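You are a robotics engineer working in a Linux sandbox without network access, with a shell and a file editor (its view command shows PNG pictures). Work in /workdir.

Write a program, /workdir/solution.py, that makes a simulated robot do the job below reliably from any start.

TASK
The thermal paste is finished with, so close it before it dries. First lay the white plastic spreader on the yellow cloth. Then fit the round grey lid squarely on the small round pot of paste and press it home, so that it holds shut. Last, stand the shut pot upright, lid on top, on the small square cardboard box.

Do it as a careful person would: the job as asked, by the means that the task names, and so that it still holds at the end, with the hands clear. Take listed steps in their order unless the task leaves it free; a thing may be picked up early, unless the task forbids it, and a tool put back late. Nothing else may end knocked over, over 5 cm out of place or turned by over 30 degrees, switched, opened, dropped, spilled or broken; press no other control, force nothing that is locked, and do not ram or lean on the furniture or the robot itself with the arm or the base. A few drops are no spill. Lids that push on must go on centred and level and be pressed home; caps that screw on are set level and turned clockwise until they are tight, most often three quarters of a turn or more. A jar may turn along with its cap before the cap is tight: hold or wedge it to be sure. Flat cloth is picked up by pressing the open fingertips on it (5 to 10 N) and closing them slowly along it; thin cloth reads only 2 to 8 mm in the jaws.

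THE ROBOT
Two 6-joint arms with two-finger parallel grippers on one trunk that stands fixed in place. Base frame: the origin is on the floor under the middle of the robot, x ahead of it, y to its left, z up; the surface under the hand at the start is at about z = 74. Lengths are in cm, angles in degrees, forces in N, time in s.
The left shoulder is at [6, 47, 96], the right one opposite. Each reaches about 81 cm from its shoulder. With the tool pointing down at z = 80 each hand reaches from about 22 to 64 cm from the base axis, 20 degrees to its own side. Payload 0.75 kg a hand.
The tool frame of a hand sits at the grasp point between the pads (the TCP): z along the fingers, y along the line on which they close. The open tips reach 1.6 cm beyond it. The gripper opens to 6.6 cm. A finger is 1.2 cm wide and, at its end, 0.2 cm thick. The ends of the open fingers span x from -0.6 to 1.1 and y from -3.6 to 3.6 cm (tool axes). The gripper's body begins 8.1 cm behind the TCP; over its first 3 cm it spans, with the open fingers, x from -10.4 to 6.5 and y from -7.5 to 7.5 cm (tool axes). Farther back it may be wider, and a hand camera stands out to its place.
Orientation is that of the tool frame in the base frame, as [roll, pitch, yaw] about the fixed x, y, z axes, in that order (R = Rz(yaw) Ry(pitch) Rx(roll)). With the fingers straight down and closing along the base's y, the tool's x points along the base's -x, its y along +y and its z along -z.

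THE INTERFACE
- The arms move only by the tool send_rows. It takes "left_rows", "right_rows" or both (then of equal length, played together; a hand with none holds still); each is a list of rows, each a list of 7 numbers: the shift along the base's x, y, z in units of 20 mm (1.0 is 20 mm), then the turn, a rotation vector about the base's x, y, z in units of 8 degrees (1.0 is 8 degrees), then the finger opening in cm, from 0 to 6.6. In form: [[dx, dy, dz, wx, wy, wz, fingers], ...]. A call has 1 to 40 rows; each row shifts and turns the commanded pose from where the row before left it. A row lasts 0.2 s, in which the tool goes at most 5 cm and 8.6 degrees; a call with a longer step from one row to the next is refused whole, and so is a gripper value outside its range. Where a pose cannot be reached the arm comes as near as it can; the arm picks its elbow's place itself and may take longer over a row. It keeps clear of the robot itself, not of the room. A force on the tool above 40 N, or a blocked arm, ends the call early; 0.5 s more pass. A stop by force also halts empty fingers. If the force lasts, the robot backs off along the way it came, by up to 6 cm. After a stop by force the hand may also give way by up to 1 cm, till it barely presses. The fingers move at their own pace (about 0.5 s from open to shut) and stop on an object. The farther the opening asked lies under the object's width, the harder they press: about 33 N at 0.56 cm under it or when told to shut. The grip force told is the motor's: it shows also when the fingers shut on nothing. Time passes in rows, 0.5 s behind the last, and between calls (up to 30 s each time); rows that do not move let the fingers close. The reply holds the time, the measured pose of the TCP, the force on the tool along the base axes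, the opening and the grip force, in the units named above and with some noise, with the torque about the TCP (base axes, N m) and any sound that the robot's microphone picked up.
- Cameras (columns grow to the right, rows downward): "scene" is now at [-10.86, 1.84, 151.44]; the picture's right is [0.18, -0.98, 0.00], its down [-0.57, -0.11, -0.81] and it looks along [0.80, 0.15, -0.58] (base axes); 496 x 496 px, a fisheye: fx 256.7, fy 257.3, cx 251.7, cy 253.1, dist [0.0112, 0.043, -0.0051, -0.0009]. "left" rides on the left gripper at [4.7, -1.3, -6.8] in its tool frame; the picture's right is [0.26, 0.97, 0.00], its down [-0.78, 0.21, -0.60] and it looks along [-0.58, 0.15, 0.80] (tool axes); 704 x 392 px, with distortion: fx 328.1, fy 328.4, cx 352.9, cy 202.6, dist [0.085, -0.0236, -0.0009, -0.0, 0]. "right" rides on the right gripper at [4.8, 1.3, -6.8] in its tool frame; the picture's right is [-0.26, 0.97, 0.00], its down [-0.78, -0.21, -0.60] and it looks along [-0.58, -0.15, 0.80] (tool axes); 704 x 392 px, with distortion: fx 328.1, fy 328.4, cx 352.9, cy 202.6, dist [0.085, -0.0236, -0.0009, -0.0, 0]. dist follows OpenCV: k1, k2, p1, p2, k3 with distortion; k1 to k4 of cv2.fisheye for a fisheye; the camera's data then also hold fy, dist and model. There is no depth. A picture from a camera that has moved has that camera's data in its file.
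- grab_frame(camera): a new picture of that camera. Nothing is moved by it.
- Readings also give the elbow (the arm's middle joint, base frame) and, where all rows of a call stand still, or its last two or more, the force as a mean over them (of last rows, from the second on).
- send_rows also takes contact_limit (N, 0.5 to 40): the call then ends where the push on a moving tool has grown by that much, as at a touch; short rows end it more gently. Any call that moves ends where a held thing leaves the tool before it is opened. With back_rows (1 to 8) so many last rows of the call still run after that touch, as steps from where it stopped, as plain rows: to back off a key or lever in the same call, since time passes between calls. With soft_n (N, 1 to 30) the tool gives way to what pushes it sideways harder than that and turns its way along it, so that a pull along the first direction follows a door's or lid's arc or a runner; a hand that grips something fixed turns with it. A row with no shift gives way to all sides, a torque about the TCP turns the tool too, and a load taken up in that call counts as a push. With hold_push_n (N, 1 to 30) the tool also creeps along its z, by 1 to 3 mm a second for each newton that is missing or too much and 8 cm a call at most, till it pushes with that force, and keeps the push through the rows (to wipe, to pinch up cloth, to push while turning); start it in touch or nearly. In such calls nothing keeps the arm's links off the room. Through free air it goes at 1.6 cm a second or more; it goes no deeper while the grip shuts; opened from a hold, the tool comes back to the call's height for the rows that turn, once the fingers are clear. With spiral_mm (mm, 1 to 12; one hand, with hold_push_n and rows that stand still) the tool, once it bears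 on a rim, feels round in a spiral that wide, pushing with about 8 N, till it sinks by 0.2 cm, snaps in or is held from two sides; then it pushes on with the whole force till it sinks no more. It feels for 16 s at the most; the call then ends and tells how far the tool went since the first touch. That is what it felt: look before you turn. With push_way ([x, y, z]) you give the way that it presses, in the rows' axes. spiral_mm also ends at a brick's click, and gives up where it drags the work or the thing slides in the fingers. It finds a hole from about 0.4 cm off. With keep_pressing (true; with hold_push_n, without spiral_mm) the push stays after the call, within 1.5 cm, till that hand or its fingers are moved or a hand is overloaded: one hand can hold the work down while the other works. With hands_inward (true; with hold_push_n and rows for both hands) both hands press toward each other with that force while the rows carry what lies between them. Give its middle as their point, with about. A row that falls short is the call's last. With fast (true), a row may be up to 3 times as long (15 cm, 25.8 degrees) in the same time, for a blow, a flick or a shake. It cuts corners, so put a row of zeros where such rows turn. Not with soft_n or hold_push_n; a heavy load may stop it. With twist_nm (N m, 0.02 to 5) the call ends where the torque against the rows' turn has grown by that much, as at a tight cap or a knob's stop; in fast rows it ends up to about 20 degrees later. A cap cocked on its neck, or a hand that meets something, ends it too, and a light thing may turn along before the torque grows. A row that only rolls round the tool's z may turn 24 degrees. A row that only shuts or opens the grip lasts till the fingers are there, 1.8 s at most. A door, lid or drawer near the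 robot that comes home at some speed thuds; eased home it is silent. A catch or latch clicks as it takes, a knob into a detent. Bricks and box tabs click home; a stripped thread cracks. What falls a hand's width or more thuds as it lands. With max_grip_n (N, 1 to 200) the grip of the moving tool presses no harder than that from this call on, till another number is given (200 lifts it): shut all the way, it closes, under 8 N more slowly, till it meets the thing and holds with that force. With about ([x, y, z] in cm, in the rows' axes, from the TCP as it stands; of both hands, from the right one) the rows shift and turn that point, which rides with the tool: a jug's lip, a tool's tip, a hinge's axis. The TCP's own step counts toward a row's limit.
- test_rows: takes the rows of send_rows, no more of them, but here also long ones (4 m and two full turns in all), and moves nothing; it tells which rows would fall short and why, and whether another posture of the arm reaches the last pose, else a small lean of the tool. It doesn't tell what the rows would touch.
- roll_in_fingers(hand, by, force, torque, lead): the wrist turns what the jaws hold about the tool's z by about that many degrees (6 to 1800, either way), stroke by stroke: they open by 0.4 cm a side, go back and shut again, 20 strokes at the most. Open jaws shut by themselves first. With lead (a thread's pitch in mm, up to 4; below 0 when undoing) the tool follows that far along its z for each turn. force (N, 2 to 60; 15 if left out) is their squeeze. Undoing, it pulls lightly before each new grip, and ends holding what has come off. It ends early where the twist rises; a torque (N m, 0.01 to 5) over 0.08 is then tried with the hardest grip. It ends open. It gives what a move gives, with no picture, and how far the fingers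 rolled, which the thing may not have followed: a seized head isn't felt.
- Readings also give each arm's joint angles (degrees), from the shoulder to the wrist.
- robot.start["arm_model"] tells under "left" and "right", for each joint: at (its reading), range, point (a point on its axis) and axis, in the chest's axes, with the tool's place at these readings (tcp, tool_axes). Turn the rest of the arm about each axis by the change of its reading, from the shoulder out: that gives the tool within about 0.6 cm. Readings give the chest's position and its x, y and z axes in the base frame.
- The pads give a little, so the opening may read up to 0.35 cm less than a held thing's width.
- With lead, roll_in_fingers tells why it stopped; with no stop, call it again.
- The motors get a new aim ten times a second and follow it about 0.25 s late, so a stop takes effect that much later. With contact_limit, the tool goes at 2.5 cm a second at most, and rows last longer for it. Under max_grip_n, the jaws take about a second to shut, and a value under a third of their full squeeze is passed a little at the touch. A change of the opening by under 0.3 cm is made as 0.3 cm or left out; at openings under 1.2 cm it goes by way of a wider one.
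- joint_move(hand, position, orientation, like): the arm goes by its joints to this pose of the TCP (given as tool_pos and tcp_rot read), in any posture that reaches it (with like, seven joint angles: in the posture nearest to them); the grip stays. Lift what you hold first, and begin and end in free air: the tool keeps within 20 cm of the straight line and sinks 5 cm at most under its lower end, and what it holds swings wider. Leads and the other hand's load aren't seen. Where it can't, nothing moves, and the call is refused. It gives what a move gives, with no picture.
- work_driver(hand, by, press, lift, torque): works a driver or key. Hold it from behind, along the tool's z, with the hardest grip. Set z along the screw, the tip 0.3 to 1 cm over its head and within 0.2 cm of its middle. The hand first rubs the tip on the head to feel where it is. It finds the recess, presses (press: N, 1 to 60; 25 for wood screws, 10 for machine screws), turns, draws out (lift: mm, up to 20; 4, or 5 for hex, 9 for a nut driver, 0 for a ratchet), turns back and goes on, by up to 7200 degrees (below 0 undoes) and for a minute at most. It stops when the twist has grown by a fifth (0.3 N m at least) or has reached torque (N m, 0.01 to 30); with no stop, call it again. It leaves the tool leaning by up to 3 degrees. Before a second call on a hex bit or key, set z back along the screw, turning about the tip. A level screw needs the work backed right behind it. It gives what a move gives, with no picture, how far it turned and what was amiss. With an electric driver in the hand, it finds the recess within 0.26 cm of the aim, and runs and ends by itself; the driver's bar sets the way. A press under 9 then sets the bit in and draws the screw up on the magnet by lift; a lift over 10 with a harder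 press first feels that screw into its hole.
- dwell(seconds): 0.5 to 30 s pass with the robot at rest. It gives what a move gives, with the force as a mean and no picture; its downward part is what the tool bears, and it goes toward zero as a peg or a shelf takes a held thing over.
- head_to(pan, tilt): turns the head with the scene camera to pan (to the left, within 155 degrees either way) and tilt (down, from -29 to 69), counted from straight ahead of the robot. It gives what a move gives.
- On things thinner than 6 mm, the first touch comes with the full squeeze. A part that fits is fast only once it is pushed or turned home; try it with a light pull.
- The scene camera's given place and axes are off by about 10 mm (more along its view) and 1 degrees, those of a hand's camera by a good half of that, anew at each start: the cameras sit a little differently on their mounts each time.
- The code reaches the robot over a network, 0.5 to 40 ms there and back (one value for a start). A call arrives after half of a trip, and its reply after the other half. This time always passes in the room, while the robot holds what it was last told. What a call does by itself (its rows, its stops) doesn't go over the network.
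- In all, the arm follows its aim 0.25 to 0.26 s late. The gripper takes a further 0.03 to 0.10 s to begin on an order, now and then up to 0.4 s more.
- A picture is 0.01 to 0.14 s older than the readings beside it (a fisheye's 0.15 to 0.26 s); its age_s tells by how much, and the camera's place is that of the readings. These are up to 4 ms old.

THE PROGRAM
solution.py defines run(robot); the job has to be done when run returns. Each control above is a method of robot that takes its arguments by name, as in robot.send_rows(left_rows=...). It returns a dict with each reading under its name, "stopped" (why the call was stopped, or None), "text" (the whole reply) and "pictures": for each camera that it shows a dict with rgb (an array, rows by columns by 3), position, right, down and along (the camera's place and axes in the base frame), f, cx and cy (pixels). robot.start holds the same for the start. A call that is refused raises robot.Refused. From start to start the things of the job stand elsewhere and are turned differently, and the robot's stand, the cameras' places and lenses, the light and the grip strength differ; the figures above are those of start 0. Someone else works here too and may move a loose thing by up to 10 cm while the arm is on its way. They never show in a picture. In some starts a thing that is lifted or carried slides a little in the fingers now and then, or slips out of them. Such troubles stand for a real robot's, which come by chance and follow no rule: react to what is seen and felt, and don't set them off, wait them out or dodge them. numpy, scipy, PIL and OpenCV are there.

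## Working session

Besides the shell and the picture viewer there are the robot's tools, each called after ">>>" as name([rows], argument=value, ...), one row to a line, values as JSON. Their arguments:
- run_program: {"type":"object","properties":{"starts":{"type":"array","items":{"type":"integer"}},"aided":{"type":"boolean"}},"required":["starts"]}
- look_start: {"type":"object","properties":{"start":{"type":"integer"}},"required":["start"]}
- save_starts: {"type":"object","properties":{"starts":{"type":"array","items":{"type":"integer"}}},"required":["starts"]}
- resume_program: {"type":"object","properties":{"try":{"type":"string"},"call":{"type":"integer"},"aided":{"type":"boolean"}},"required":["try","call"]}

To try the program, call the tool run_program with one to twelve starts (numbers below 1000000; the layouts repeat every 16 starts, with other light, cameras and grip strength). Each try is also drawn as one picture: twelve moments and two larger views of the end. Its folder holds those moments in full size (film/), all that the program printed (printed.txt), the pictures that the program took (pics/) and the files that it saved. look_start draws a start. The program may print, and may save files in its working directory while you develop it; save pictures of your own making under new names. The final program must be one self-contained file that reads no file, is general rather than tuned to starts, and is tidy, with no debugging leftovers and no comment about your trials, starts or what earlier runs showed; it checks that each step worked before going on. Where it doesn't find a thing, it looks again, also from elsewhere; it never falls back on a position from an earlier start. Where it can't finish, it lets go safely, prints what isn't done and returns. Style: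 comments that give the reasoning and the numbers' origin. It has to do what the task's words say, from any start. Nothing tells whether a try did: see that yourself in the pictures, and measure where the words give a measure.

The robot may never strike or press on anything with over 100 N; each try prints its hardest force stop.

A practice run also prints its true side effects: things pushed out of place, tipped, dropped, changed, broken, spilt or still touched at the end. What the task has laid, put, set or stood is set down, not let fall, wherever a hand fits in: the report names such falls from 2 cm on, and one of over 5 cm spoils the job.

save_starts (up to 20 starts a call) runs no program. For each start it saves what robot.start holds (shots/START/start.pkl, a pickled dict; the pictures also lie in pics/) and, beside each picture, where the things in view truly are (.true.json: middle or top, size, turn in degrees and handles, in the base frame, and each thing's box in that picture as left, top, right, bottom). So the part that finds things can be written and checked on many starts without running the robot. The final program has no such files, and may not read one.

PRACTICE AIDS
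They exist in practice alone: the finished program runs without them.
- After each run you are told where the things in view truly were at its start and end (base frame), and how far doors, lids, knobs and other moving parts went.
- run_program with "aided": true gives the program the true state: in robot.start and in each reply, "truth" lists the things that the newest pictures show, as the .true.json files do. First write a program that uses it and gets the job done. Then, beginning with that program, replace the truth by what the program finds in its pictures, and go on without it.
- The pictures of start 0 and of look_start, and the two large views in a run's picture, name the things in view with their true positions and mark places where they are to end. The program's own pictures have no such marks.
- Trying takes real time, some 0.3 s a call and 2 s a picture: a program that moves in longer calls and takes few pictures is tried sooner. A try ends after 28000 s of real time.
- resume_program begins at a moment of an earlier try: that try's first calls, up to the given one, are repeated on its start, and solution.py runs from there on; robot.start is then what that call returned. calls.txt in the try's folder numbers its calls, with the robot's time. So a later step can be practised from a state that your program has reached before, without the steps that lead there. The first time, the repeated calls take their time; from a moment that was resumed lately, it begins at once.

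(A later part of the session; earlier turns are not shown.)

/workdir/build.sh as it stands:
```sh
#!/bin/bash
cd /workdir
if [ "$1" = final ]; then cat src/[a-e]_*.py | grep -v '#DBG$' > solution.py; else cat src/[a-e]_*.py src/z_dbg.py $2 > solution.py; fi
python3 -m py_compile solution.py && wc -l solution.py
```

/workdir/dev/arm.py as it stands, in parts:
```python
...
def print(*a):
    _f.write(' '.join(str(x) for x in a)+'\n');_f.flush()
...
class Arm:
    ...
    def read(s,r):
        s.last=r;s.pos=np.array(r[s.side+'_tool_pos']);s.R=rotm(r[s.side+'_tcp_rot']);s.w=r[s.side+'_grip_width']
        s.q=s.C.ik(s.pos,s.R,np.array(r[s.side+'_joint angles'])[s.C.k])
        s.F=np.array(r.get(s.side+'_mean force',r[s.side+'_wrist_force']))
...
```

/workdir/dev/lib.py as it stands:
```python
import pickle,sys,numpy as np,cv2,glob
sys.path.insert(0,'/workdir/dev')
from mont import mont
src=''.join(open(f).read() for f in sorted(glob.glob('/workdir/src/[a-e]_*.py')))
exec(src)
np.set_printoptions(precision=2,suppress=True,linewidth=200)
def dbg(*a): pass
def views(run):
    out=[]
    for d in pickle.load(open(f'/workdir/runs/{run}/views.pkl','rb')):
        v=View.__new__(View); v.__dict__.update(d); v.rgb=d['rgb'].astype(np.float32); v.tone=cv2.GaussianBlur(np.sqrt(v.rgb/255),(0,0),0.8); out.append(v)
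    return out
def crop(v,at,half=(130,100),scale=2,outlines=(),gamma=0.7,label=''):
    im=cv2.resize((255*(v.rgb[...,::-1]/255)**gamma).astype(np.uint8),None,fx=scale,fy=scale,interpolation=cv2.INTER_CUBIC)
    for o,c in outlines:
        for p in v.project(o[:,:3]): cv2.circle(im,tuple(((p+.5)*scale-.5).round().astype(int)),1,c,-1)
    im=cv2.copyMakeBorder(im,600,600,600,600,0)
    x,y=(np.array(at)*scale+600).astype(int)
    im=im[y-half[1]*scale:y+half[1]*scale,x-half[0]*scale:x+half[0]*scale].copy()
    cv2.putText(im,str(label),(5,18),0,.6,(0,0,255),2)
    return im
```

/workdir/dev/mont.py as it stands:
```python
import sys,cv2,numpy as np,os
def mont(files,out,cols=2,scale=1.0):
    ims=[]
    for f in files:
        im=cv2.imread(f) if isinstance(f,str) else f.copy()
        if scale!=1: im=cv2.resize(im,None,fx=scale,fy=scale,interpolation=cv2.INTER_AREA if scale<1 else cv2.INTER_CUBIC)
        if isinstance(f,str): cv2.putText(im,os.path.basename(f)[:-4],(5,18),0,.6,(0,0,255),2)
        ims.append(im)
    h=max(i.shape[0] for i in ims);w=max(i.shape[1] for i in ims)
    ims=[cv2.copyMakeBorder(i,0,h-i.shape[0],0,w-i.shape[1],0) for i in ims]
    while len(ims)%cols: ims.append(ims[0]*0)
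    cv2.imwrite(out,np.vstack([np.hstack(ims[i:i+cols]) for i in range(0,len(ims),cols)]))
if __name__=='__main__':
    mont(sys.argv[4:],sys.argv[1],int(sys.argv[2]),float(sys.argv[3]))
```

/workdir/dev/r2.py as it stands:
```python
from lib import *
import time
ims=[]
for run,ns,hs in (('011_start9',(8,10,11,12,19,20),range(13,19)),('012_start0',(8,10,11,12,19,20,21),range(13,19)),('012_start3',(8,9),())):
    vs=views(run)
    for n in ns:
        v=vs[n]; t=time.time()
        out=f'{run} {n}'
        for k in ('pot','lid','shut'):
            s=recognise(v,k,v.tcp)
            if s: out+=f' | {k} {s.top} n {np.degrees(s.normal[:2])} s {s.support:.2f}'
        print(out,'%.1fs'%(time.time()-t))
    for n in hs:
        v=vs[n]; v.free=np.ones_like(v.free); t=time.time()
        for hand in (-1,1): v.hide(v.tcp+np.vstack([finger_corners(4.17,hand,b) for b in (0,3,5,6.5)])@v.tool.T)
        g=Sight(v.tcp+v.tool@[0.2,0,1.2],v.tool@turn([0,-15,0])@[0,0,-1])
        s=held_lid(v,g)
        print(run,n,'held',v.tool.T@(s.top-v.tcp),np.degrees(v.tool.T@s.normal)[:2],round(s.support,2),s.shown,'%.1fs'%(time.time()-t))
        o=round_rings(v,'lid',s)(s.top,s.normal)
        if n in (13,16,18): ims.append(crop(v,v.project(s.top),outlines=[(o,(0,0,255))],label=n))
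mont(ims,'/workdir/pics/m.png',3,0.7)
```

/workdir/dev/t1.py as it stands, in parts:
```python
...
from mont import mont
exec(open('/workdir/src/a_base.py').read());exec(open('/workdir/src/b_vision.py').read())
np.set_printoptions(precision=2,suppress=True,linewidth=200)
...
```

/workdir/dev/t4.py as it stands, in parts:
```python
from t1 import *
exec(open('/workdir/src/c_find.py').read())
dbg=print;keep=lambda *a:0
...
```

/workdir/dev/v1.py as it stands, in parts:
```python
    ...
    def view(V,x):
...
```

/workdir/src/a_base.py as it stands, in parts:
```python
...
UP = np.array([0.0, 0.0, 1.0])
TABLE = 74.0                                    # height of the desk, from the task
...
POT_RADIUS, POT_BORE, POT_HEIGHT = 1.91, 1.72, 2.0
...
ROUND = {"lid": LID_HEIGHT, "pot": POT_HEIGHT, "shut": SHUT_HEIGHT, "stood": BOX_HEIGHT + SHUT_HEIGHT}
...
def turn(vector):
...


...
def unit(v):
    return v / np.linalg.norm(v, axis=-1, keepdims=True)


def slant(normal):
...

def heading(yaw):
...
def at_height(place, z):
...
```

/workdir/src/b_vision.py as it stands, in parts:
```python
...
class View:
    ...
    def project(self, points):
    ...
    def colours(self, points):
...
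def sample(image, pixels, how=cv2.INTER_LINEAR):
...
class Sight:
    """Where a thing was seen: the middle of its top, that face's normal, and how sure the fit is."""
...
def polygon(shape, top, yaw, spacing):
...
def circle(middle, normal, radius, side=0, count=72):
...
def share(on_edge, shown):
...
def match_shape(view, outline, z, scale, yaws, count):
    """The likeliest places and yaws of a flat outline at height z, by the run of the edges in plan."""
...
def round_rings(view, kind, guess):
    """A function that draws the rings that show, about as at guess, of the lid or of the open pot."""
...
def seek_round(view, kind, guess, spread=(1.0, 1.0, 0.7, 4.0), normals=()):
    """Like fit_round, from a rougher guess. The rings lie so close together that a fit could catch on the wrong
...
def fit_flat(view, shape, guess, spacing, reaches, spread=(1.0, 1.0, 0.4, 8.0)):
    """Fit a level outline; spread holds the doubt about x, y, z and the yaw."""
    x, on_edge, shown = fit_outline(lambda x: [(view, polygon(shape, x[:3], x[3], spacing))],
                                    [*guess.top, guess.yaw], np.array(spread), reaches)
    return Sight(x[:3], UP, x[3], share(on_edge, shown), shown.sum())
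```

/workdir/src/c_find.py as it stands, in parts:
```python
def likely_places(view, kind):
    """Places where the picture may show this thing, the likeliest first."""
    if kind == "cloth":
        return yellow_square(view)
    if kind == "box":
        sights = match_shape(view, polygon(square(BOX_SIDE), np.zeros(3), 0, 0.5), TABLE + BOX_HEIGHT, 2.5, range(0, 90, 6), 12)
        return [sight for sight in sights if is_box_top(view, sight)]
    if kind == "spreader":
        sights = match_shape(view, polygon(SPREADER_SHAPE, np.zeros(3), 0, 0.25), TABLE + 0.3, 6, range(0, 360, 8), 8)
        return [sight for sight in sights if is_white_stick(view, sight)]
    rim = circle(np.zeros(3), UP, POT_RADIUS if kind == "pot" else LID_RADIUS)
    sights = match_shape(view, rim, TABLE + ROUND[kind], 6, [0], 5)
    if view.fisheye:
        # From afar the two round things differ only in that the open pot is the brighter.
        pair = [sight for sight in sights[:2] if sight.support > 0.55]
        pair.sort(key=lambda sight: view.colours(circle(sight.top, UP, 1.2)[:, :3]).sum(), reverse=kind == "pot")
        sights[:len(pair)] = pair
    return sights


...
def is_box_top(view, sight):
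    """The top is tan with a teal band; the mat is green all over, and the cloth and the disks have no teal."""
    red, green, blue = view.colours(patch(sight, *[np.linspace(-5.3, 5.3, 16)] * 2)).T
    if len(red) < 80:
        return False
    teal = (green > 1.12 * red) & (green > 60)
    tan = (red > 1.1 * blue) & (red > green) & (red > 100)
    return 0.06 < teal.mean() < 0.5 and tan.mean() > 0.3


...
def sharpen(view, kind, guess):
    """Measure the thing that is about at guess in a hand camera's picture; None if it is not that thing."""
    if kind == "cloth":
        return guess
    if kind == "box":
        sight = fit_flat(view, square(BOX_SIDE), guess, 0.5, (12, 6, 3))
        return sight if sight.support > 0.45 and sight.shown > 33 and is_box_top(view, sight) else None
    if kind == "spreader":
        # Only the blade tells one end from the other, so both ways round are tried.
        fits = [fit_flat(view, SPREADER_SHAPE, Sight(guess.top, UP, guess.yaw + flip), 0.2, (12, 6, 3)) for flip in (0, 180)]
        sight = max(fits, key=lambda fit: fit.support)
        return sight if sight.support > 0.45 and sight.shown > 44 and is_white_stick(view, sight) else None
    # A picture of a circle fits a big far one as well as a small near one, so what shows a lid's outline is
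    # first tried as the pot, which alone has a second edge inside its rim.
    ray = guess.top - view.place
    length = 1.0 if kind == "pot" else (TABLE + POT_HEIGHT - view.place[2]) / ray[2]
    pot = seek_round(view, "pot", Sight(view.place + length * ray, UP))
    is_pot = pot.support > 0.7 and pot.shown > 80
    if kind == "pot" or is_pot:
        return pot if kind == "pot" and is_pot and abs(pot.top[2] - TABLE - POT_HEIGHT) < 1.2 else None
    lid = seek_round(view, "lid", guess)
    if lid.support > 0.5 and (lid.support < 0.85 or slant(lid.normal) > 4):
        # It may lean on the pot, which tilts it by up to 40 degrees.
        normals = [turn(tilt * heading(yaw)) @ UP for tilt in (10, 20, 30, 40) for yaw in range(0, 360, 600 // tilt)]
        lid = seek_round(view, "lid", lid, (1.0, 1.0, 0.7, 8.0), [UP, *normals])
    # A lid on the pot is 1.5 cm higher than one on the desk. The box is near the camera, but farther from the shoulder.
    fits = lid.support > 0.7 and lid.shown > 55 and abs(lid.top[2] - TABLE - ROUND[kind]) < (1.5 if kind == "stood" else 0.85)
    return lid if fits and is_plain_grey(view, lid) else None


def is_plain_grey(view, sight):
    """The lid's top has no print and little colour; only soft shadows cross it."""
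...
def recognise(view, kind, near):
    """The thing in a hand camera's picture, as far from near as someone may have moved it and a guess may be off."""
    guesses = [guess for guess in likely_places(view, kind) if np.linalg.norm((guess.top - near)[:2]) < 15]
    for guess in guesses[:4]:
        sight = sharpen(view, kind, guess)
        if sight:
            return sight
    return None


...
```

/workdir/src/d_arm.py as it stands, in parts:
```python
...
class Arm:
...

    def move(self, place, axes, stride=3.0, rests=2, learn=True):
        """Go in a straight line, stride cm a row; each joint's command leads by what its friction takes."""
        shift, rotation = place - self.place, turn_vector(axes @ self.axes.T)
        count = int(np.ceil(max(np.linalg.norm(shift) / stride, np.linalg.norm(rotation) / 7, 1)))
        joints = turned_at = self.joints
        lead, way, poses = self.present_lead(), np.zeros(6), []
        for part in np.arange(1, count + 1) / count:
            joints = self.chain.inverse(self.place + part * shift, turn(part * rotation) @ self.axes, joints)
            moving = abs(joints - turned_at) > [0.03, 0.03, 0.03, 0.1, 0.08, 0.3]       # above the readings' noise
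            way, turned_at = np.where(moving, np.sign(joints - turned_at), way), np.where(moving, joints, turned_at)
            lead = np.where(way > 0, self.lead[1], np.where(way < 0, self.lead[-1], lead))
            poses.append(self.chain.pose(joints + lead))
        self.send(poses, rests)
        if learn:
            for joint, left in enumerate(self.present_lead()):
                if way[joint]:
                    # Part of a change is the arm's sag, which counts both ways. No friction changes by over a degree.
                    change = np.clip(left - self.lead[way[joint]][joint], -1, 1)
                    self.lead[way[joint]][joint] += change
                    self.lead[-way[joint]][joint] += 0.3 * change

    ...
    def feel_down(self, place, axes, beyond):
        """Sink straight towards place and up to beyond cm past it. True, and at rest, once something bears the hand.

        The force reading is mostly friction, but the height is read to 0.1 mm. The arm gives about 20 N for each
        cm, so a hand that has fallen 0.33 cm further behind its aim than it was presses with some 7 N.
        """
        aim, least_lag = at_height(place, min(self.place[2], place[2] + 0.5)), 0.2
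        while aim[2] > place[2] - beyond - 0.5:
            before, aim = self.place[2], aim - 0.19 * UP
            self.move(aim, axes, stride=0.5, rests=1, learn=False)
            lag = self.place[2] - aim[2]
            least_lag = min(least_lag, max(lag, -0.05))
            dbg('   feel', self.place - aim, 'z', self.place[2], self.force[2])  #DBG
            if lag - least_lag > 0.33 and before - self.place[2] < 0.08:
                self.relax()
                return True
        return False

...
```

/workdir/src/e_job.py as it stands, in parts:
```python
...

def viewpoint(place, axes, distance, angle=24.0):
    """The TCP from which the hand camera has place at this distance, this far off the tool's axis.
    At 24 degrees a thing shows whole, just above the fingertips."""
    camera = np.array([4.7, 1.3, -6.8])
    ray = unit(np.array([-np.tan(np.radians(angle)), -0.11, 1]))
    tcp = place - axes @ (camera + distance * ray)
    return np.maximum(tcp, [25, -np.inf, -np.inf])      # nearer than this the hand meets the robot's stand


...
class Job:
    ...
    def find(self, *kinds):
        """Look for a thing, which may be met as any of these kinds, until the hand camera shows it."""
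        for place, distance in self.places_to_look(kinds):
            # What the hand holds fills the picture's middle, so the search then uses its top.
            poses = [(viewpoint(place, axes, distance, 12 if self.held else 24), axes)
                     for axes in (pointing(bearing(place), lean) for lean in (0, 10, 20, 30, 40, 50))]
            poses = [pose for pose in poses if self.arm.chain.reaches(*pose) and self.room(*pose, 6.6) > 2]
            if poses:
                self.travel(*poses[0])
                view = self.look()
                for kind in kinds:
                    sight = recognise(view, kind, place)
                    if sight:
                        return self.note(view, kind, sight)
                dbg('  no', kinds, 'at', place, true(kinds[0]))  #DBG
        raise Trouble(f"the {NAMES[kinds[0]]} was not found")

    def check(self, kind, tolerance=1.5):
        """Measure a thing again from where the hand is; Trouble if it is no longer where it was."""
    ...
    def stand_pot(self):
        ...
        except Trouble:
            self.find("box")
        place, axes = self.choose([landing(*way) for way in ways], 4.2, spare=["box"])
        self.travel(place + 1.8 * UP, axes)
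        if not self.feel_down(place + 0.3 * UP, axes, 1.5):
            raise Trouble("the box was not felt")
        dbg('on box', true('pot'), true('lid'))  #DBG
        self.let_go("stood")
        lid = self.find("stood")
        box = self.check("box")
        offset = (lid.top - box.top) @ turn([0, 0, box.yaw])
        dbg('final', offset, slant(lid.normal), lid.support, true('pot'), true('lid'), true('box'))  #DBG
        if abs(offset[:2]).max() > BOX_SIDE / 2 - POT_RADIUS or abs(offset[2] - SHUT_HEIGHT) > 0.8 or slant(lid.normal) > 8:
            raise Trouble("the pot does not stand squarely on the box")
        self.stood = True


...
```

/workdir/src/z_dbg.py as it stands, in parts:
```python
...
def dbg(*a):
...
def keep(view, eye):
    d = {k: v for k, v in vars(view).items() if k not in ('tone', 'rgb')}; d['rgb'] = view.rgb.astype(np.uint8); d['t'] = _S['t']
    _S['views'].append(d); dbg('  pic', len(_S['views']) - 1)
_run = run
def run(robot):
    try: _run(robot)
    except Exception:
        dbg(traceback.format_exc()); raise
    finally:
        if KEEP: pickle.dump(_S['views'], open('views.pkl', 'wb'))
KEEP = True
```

View /workdir/pics/m.png

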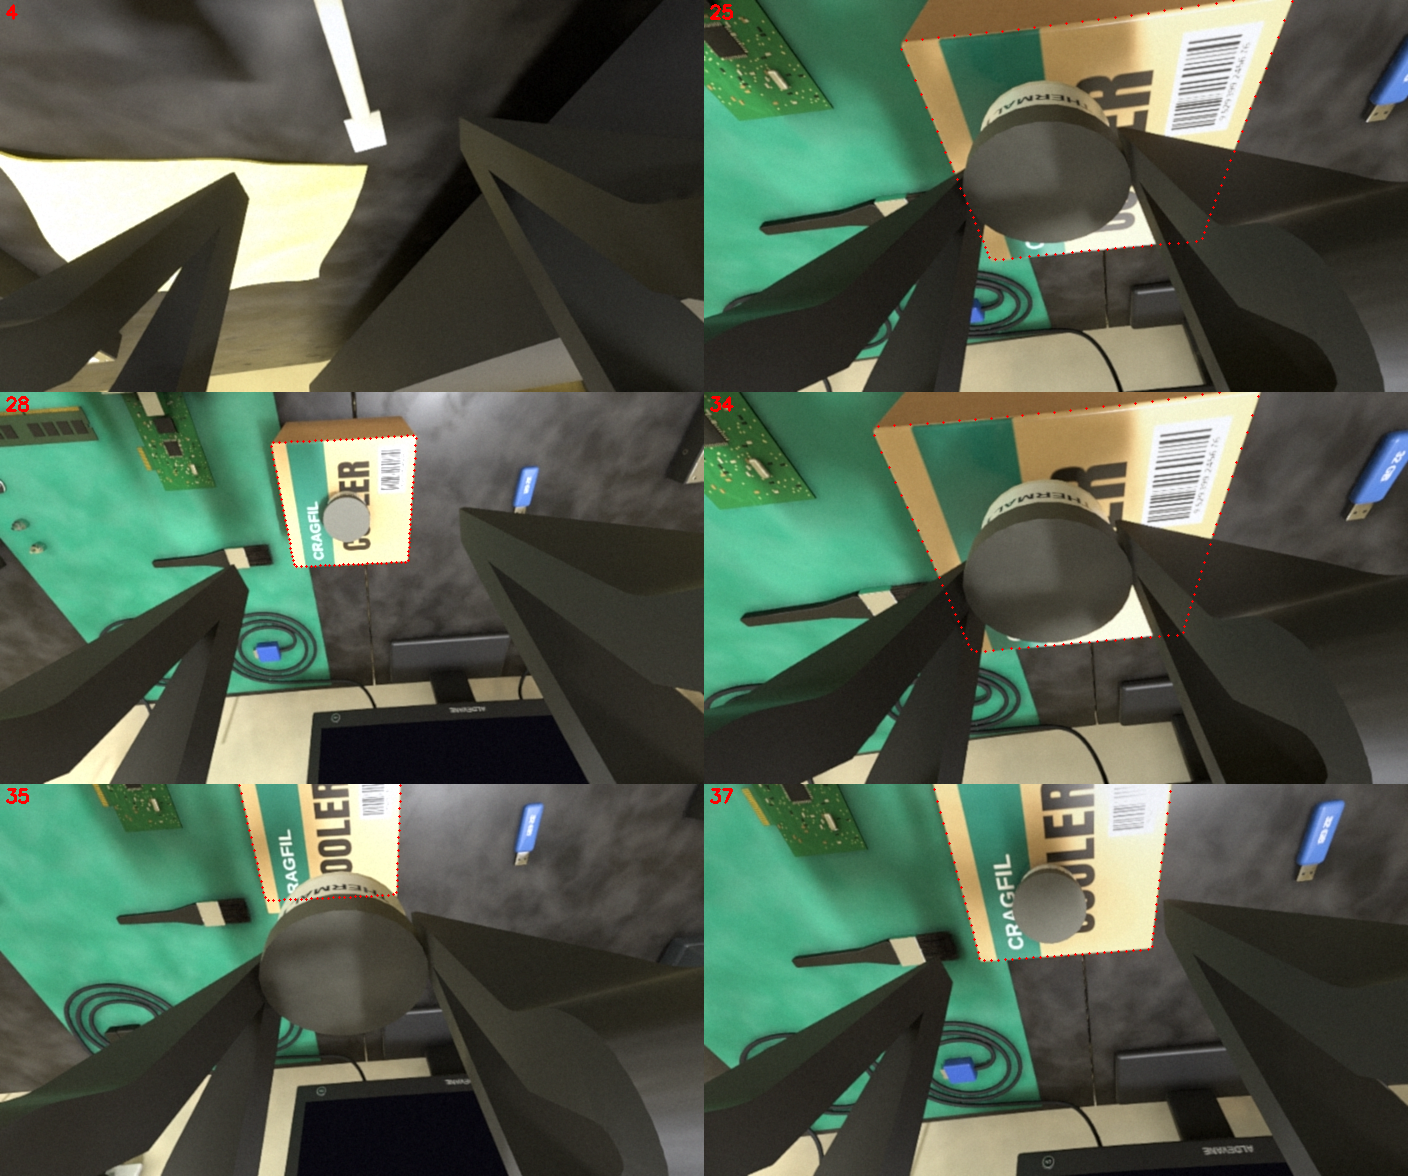

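```bash
cd /workdir/dev && cat > b2.py <<'E'
from lib import *
vs=views('014_start0'); ims=[]
for n in (26,27,29,36):
    v=vs[n]
    gs=likely_places(v,'stood')
    print(n,[(g.top[:2],round(g.support,2)) for g in gs])
    g=min(gs,key=lambda g:np.linalg.norm(g.top[:2]-[52.7,-38.6]))
    ray=g.top-v.place; L=(TABLE+POT_HEIGHT-v.place[2])/ray[2]
    pot=seek_round(v,'pot',Sight(v.place+L*ray,UP)); lid=seek_round(v,'lid',g)
    px=v.project(circle(lid.top,lid.normal,1.3,count=120)[:,:3]); t=sample(v.tone,px)
    print('  pot',pot.support,pot.shown,'lid',lid.top,slant(lid.normal),lid.support,lid.shown,abs(np.diff(t,axis=0)).mean(),t.mean(0))
    ims.append(crop(v,v.project(lid.top),half=(70,60),scale=4,outlines=[(round_rings(v,'lid',lid)(lid.top,lid.normal),(0,0,255))],label=n,gamma=1))
mont(ims,'/workdir/pics/m.png',2)
E
python3 b2.py
```

```text
26 [(array([ 49.83, -38.17]), np.float32(0.56)), (array([ 82.67, -44.  ]), np.float32(0.48)), (array([ 77.83, -27.  ]), np.float32(0.47)), (array([ 48.  , -49.33]), np.float32(0.45)), (array([ 67.33, -47.17]), np.float32(0.44))]
  pot 0.3231707317073171 164 lid [ 50.57 -38.59  83.29] 15.672772122780964 0.49411764705882355 85 0.021683883 [0.67 0.62 0.53]
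27 [(array([ 69.17, -50.67]), np.float32(0.63)), (array([ 52.83, -39.  ]), np.float32(0.52)), (array([ 48.67, -38.67]), np.float32(0.52)), (array([ 48.67, -34.83]), np.float32(0.48)), (array([ 83.17, -44.83]), np.float32(0.47))]
  pot 0.23391812865497075 171 lid [ 52.81 -39.02  85.28] 1.1641409540998717 0.89 100 0.001058542 [0.79 0.79 0.76]
29 [(array([ 67.17, -47.83]), np.float32(0.56)), (array([ 82.83, -44.  ]), np.float32(0.49)), (array([ 77.67, -27.33]), np.float32(0.47)), (array([ 50.  , -38.33]), np.float32(0.46)), (array([ 48.  , -49.83]), np.float32(0.45))]
  pot 0.25595238095238093 168 lid [ 50.47 -38.65  83.54] 6.997111221598355 0.4166666666666667 72 0.021305313 [0.68 0.64 0.56]
36 [(array([ 67.83, -47.5 ]), np.float32(0.53)), (array([ 82.67, -44.  ]), np.float32(0.49)), (array([ 77.83, -27.17]), np.float32(0.47)), (array([ 72.5, -29. ]), np.float32(0.41)), (array([ 54.17, -39.5 ]), np.float32(0.41))]
  pot 0.18235294117647058 170 lid [ 54.33 -39.34  85.15] 1.7354607601229017 0.8762886597938144 97 0.003037072 [0.67 0.67 0.63]
```

View /workdir/pics/m.png

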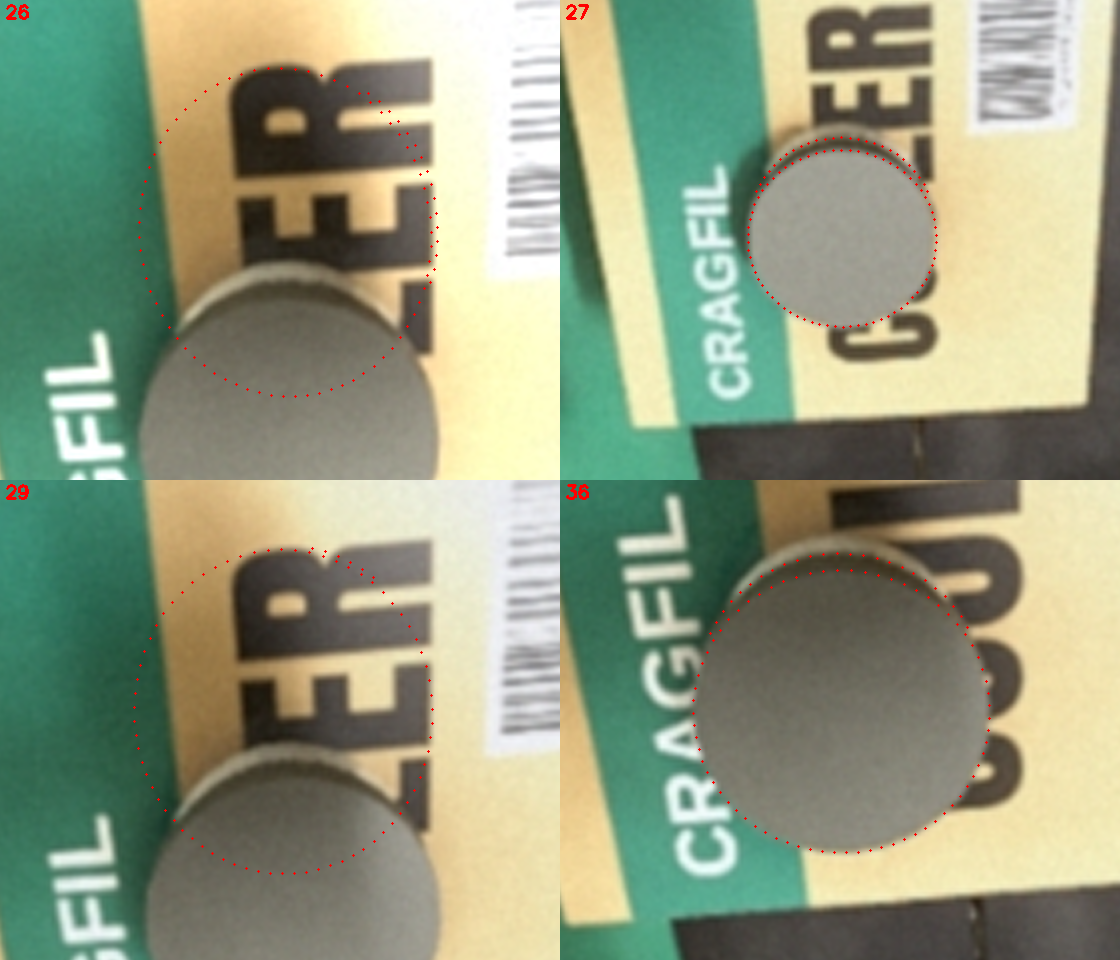

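```bash
cd /workdir && python3 - <<'E'
import re
def sub(f,a,b,n=1):
    s=open(f).read(); assert s.count(a)>=1,(f,a); 
    if n==1: assert s.count(a)==1,(f,a,s.count(a))
    open(f,'w').write(s.replace(a,b))
f='src/c_find.py'
sub(f,'''    sights = match_shape(view, rim, TABLE + ROUND[kind], 6, [0], 5)
    if view.fisheye:
        # From afar the two round things differ only in that the open pot is the brighter.
        pair = [sight for sight in sights[:2] if sight.support > 0.55]
        pair.sort(key=lambda sight: view.colours(circle(sight.top, UP, 1.2)[:, :3]).sum(), reverse=kind == "pot")
        sights[:len(pair)] = pair
    return sights
''','''    sights = match_shape(view, rim, TABLE + ROUND[kind], 6, [0], 20)
    if not view.fisheye:
        return [sight for sight in sights if kind == "pot" or is_plain_grey(view, sight)]
    # From afar the two round things differ only in that the open pot is the brighter.
    pair = [sight for sight in sights[:2] if sight.support > 0.55]
    pair.sort(key=lambda sight: view.colours(circle(sight.top, UP, 1.2)[:, :3]).sum(), reverse=kind == "pot")
    return pair + sights[len(pair):]
''')
sub(f,'''    tan = (red > 1.1 * blue) & (red > green) & (red > 100)
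    return 0.06 < teal.mean() < 0.5 and tan.mean() > 0.3''','''    tan = (red > 1.08 * blue) & (red > 0.97 * green) & (red > 90)     # in full light, red and green both saturate
    return 0.06 < teal.mean() < 0.5 and tan.mean() > 0.25''')
sub(f,'''    guesses = [guess for guess in likely_places(view, kind) if np.linalg.norm((guess.top - near)[:2]) < 15]
    for guess in guesses[:4]:
''','''    guesses = [guess for guess in likely_places(view, kind) if np.linalg.norm((guess.top - near)[:2]) < 15][:4]
    if kind in ROUND:
        guesses.append(Sight(at_height(near, TABLE + ROUND[kind]), UP))
    for guess in guesses:
''')
f='src/b_vision.py'
sub(f,'''                                    [*guess.top, guess.yaw], np.array(spread), reaches)
    return Sight(x[:3], UP, x[3], share(on_edge, shown), shown.sum())''','''                                    [*guess.top, guess.yaw], np.array(spread), reaches)
    # Edges that all run one way leave open where the thing lies along them.
    lengthwise = abs(polygon(shape, np.zeros(3), 0, spacing)[on_edge, 3]) > 0.5
    pinned = min(lengthwise.sum(), (~lengthwise).sum()) >= 4
    return Sight(x[:3], UP, x[3], share(on_edge, shown) * pinned, shown.sum())''')
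f='src/d_arm.py'
sub(f,'''    def move(self, place, axes, stride=3.0, rests=2, learn=True):''','''    def move(self, place, axes, stride=3.0, rests=2, feeling=False):''')
sub(f,'''        if learn:
            for joint''','''        # A hand that has stayed above its aim may be resting on something, and then tells nothing of the friction.
        if rests and not (feeling and self.place[2] > place[2] + 0.05):
            for joint''')
sub(f,'''        The force reading is mostly friction, but the height is read to 0.1 mm. The arm gives about 20 N for each
        cm, so a hand that has fallen 0.33 cm further behind its aim than it was presses with some 7 N.
        """
        aim, least_lag = at_height(place, min(self.place[2], place[2] + 0.5)), 0.2
        while aim[2] > place[2] - beyond - 0.5:
            before, aim = self.place[2], aim - 0.19 * UP
            self.move(aim, axes, stride=0.5, rests=1, learn=False)
            lag = self.place[2] - aim[2]
            least_lag = min(least_lag, max(lag, -0.05))
            dbg('   feel', self.place - aim, 'z', self.place[2], self.force[2])  #DBG
            if lag - least_lag > 0.33 and before - self.place[2] < 0.08:
''','''        The force reading is mostly friction, but the height is read to 0.1 mm. The arm gives with 7 to 20 N for
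        each cm, so a hand that has stalled and fallen 0.33 cm further behind its aim presses with up to 7 N.
        """
        aim, least_lag, heights = place[2] + 0.5, 0.2, [np.inf, self.place[2]]
        while aim > place[2] - beyond - 0.5:
            aim = min(aim, self.place[2]) - 0.19        # never upwards, since turning back makes the shoulder jump
            self.move(at_height(place, aim), axes, stride=0.5, rests=1, feeling=True)
            heights.append(self.place[2])
            lag = self.place[2] - aim
            least_lag = min(least_lag, max(lag, 0))
            dbg('   feel', self.place - at_height(place, aim), 'z', self.place[2], self.force[2])  #DBG
            if lag - least_lag > 0.33 and heights[-3] - heights[-1] < 0.12:
''')
f='src/e_job.py'
sub(f,'''def viewpoint(place, axes, distance, angle=24.0):
    """The TCP from which the hand camera has place at this distance, this far off the tool's axis.
    At 24 degrees a thing shows whole, just above the fingertips."""
    camera = np.array([4.7, 1.3, -6.8])
    ray = unit(np.array([-np.tan(np.radians(angle)), -0.11, 1]))
''','''def viewpoint(place, axes, distance, angle=24.0, aside=6.0):
    """The TCP from which the hand camera has place at this distance, so many degrees up and to the left
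    of the tool's axis. At 24 and 6 degrees a thing shows whole, just above the gap between the fingertips."""
    camera = np.array([4.7, 1.3, -6.8])         # in tool axes, from the task
    ray = unit(np.array([*-np.tan(np.radians([angle, aside])), 1]))
''')
sub(f,'''            # What the hand holds fills the picture's middle, so the search then uses its top.
            poses = [(viewpoint(place, axes, distance, 12 if self.held else 24), axes)
''','''            # What the hand holds fills the picture's middle, so the search then uses its left.
            poses = [(viewpoint(place, axes, distance, 22, 35) if self.held else viewpoint(place, axes, distance), axes)
''')
sub(f,'''        lid = self.find("stood")
        box = self.check("box")
''','''        lid, box = self.find("stood"), self.known["box"]
''')
f='src/z_dbg.py'
sub(f,'''    d = {k: v for k, v in vars(view).items() if k not in ('tone', 'rgb')}; d['rgb'] = view.rgb.astype(np.uint8); d['t'] = _S['t']
    _S['views'].append(d); dbg('  pic', len(_S['views']) - 1)''','''    view.t = _S['t']; _S['views'].append(view); dbg('  pic', len(_S['views']) - 1)
def _pack(view):
    d = {k: v for k, v in vars(view).items() if k not in ('tone', 'rgb', 'held')}; d['rgb'] = view.rgb.astype(np.uint8); return d''')
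sub(f,'''pickle.dump(_S['views'],''','''pickle.dump([_pack(v) for v in _S['views']],''')
E
grep -n "rests=0\|learn=" src/*.py; ./build.sh; cd dev; python3 b2.py | grep -v "^  pot" | cut -c1-200; python3 r2.py 2>&1 | cut -c1-150 | grep -v held
```

```text
src/e_job.py:90:                self.go(a, stride=1.5, rests=0)
src/e_job.py:92:                self.go(b, axes, rests=0)
1334 solution.py
26 [(array([ 82.67, -44.  ]), np.float32(0.48)), (array([ 71.67, -29.  ]), np.float32(0.42)), (array([ 55.33, -38.33]), np.float32(0.39)), (array([ 52.67, -38.5 ]), np.float32(0.36)), (array([ 74.83, 
27 [(array([ 52.83, -39.  ]), np.float32(0.52)), (array([ 48.67, -34.83]), np.float32(0.48)), (array([ 83.17, -44.83]), np.float32(0.47)), (array([ 78.  , -22.83]), np.float32(0.45)), (array([ 78.83, 
29 [(array([ 82.83, -44.  ]), np.float32(0.49)), (array([ 71.83, -29.17]), np.float32(0.4)), (array([ 68.17, -33.83]), np.float32(0.37)), (array([ 52.67, -38.67]), np.float32(0.36)), (array([ 75.  , -
36 [(array([ 82.67, -44.  ]), np.float32(0.49)), (array([ 72.5, -29. ]), np.float32(0.41)), (array([ 54.17, -39.5 ]), np.float32(0.41)), (array([ 55.5, -39. ]), np.float32(0.38)), (array([ 69.  , -33.
011_start9 8 | pot [ 37.58 -26.21  76.  ] n [0.83 0.34] s 0.93 | lid [ 45.92 -28.73  74.59] n [1.01 0.32] s 0.92 1.3s
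011_start9 10 | lid [ 46.38 -28.8   74.81] n [-0.78 -1.39] s 0.93 2.0s
011_start9 11 | lid [ 46.32 -29.01  74.72] n [-0.04  1.42] s 0.99 5.7s
011_start9 12 | lid [ 46.35 -28.93  74.71] n [0.08 0.1 ] s 1.00 3.7s
011_start9 19 | shut [ 37.68 -26.43  76.37] n [-0.1  -0.54] s 0.95 3.4s
011_start9 20 | shut [ 36.3  -24.83  76.25] n [-0.11 -0.44] s 0.89 3.4s
012_start0 8 | pot [ 34.01 -22.56  76.01] n [-1.75  1.84] s 0.97 | lid [ 37.06 -33.92  74.93] n [-2.12  2.5 ] s 1.00 1.2s
012_start0 10 | pot [ 33.61 -22.5   75.99] n [-0.53 -0.54] s 0.96 | lid [ 36.57 -33.79  74.76] n [-1.21  0.05] s 1.00 3.9s
012_start0 11 | lid [ 36.19 -33.39  74.79] n [ 0.24 -0.6 ] s 0.97 3.3s
012_start0 12 | lid [ 36.24 -33.38  74.75] n [-0.14 -0.02] s 1.00 5.8s
012_start0 19 | shut [ 32.2  -23.57  75.93] n [-9.08  1.66] s 0.94 4.9s
012_start0 20 | shut [ 31.79 -23.41  75.89] n [-22.7  -13.65] s 1.00 3.5s
012_start0 21 | shut [ 31.73 -23.39  75.82] n [-25.75 -21.56] s 0.97 6.2s
012_start3 8 | pot [ 45.39 -24.74  76.12] n [-1.6  -1.03] s 0.98 | lid [ 46.33 -33.2   74.61] n [-2.28 -1.04] s 0.90 | shut [ 45.16 -24.75  75.43] n [
012_start3 9 | pot [ 45.22 -24.89  76.16] n [-1.07 -0.26] s 0.98 | lid [ 46.14 -33.39  74.75] n [-0.89 -0.19] s 1.00 2.5s
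```

```bash
cd /workdir && cat > dev/ed.py <<'E'
def sub(f,a,b,n=1):
    f='/workdir/src/'+{'a':'a_base','b':'b_vision','c':'c_find','d':'d_arm','e':'e_job','z':'z_dbg'}[f]+'.py'
    s=open(f).read(); assert s.count(a)==n,(f,a,s.count(a))
    open(f,'w').write(s.replace(a,b))
E
cd dev && python3 - <<'E'
from ed import sub
sub('d','if rests and not (feeling and','if not (feeling and')
sub('c','''    # A picture of a circle fits a big far one as well as a small near one, so what shows a lid's outline is
    # first tried as the pot, which alone has a second edge inside its rim.
    ray = guess.top - view.place
    length = 1.0 if kind == "pot" else (TABLE + POT_HEIGHT - view.place[2]) / ray[2]
    pot = seek_round(view, "pot", Sight(view.place + length * ray, UP))
    is_pot = pot.support > 0.7 and pot.shown > 80
    if kind == "pot" or is_pot:
        return pot if kind == "pot" and is_pot and abs(pot.top[2] - TABLE - POT_HEIGHT) < 1.2 else None
    lid = seek_round(view, "lid", guess)
    if lid.support > 0.5 and (lid.support < 0.85 or slant(lid.normal) > 4):
        # It may lean on the pot, which tilts it by up to 40 degrees.
        normals = [turn(tilt * heading(yaw)) @ UP for tilt in (10, 20, 30, 40) for yaw in range(0, 360, 600 // tilt)]
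        lid = seek_round(view, "lid", lid, (1.0, 1.0, 0.7, 8.0), [UP, *normals])
    # A lid on the pot is 1.5 cm higher than one on the desk. The box is near the camera, but farther from the shoulder.
    fits = lid.support > 0.7 and lid.shown > 55 and abs(lid.top[2] - TABLE - ROUND[kind]) < (1.5 if kind == "stood" else 0.85)
    return lid if fits and is_plain_grey(view, lid) else None
''','''    return open_pot(view, guess) if kind == "pot" else closed_top(view, kind, guess)


def open_pot(view, guess):
    pot = seek_round(view, "pot", guess)
    return pot if pot.support > 0.7 and pot.shown > 80 and abs(pot.top[2] - TABLE - POT_HEIGHT) < 1.2 else None


def closed_top(view, kind, guess):
    lid = seek_round(view, "lid", guess)
    if lid.support > 0.5 and (lid.support < 0.85 or slant(lid.normal) > 4):
        # It may lean on the pot, which tilts it by up to 40 degrees.
        normals = [turn(tilt * heading(yaw)) @ UP for tilt in (10, 20, 30, 40) for yaw in range(0, 360, 600 // tilt)]
        lid = seek_round(view, "lid", lid, (1.0, 1.0, 0.7, 8.0), [UP, *normals])
    # A lid on the pot is 1.5 cm higher than one on the desk; no other is near the height of one on the box.
    at_its_height = abs(lid.top[2] - TABLE - ROUND[kind]) < (1.5 if kind == "stood" else 0.85)
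    if not (lid.support > 0.7 and lid.shown > 55 and at_its_height and is_plain_grey(view, lid)):
        return None
    # The open pot with its grey paste fits a lid's outline too, but it alone has a second edge inside its rim.
    ray = lid.top - view.place
    behind = view.place + ray * (TABLE + POT_HEIGHT - view.place[2]) / ray[2]
    return None if open_pot(view, Sight(behind, UP)) else lid
''')
E
cd ..; ./build.sh; cd dev;  python3 r2.py 2>&1 | cut -c1-190 | grep -v held
```

```text
1340 solution.py
011_start9 8 | pot [ 37.58 -26.21  76.  ] n [0.83 0.34] s 0.93 | lid [ 45.92 -28.73  74.59] n [1.01 0.32] s 0.92 2.3s
011_start9 10 | lid [ 46.38 -28.8   74.81] n [-0.78 -1.39] s 0.93 1.7s
011_start9 11 | lid [ 46.32 -29.01  74.72] n [-0.04  1.42] s 0.99 5.3s
011_start9 12 | lid [ 46.35 -28.93  74.71] n [0.08 0.1 ] s 1.00 3.0s
011_start9 19 | shut [ 37.68 -26.43  76.37] n [-0.1  -0.54] s 0.95 2.5s
011_start9 20 | shut [ 36.3  -24.83  76.25] n [-0.11 -0.44] s 0.89 2.5s
012_start0 8 | pot [ 34.01 -22.56  76.01] n [-1.75  1.84] s 0.97 | lid [ 37.06 -33.92  74.93] n [-2.12  2.5 ] s 1.00 1.6s
012_start0 10 | pot [ 33.61 -22.5   75.99] n [-0.53 -0.54] s 0.96 | lid [ 36.57 -33.79  74.76] n [-1.21  0.05] s 1.00 3.1s
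012_start0 11 | lid [ 36.19 -33.39  74.79] n [ 0.24 -0.6 ] s 0.97 2.5s
012_start0 12 | lid [ 36.24 -33.38  74.75] n [-0.14 -0.02] s 1.00 4.8s
012_start0 19 | shut [ 32.2  -23.57  75.93] n [-9.08  1.66] s 0.94 3.8s
012_start0 20 | shut [ 31.79 -23.41  75.89] n [-22.7  -13.65] s 1.00 2.7s
012_start0 21 | shut [ 31.73 -23.39  75.82] n [-25.75 -21.56] s 0.97 5.0s
012_start3 8 | pot [ 45.39 -24.74  76.12] n [-1.6  -1.03] s 0.98 | lid [ 46.33 -33.2   74.61] n [-2.28 -1.04] s 0.90 3.0s
012_start3 9 | pot [ 45.22 -24.89  76.16] n [-1.07 -0.26] s 0.98 | lid [ 46.14 -33.39  74.75] n [-0.89 -0.19] s 1.00 4.0s
```

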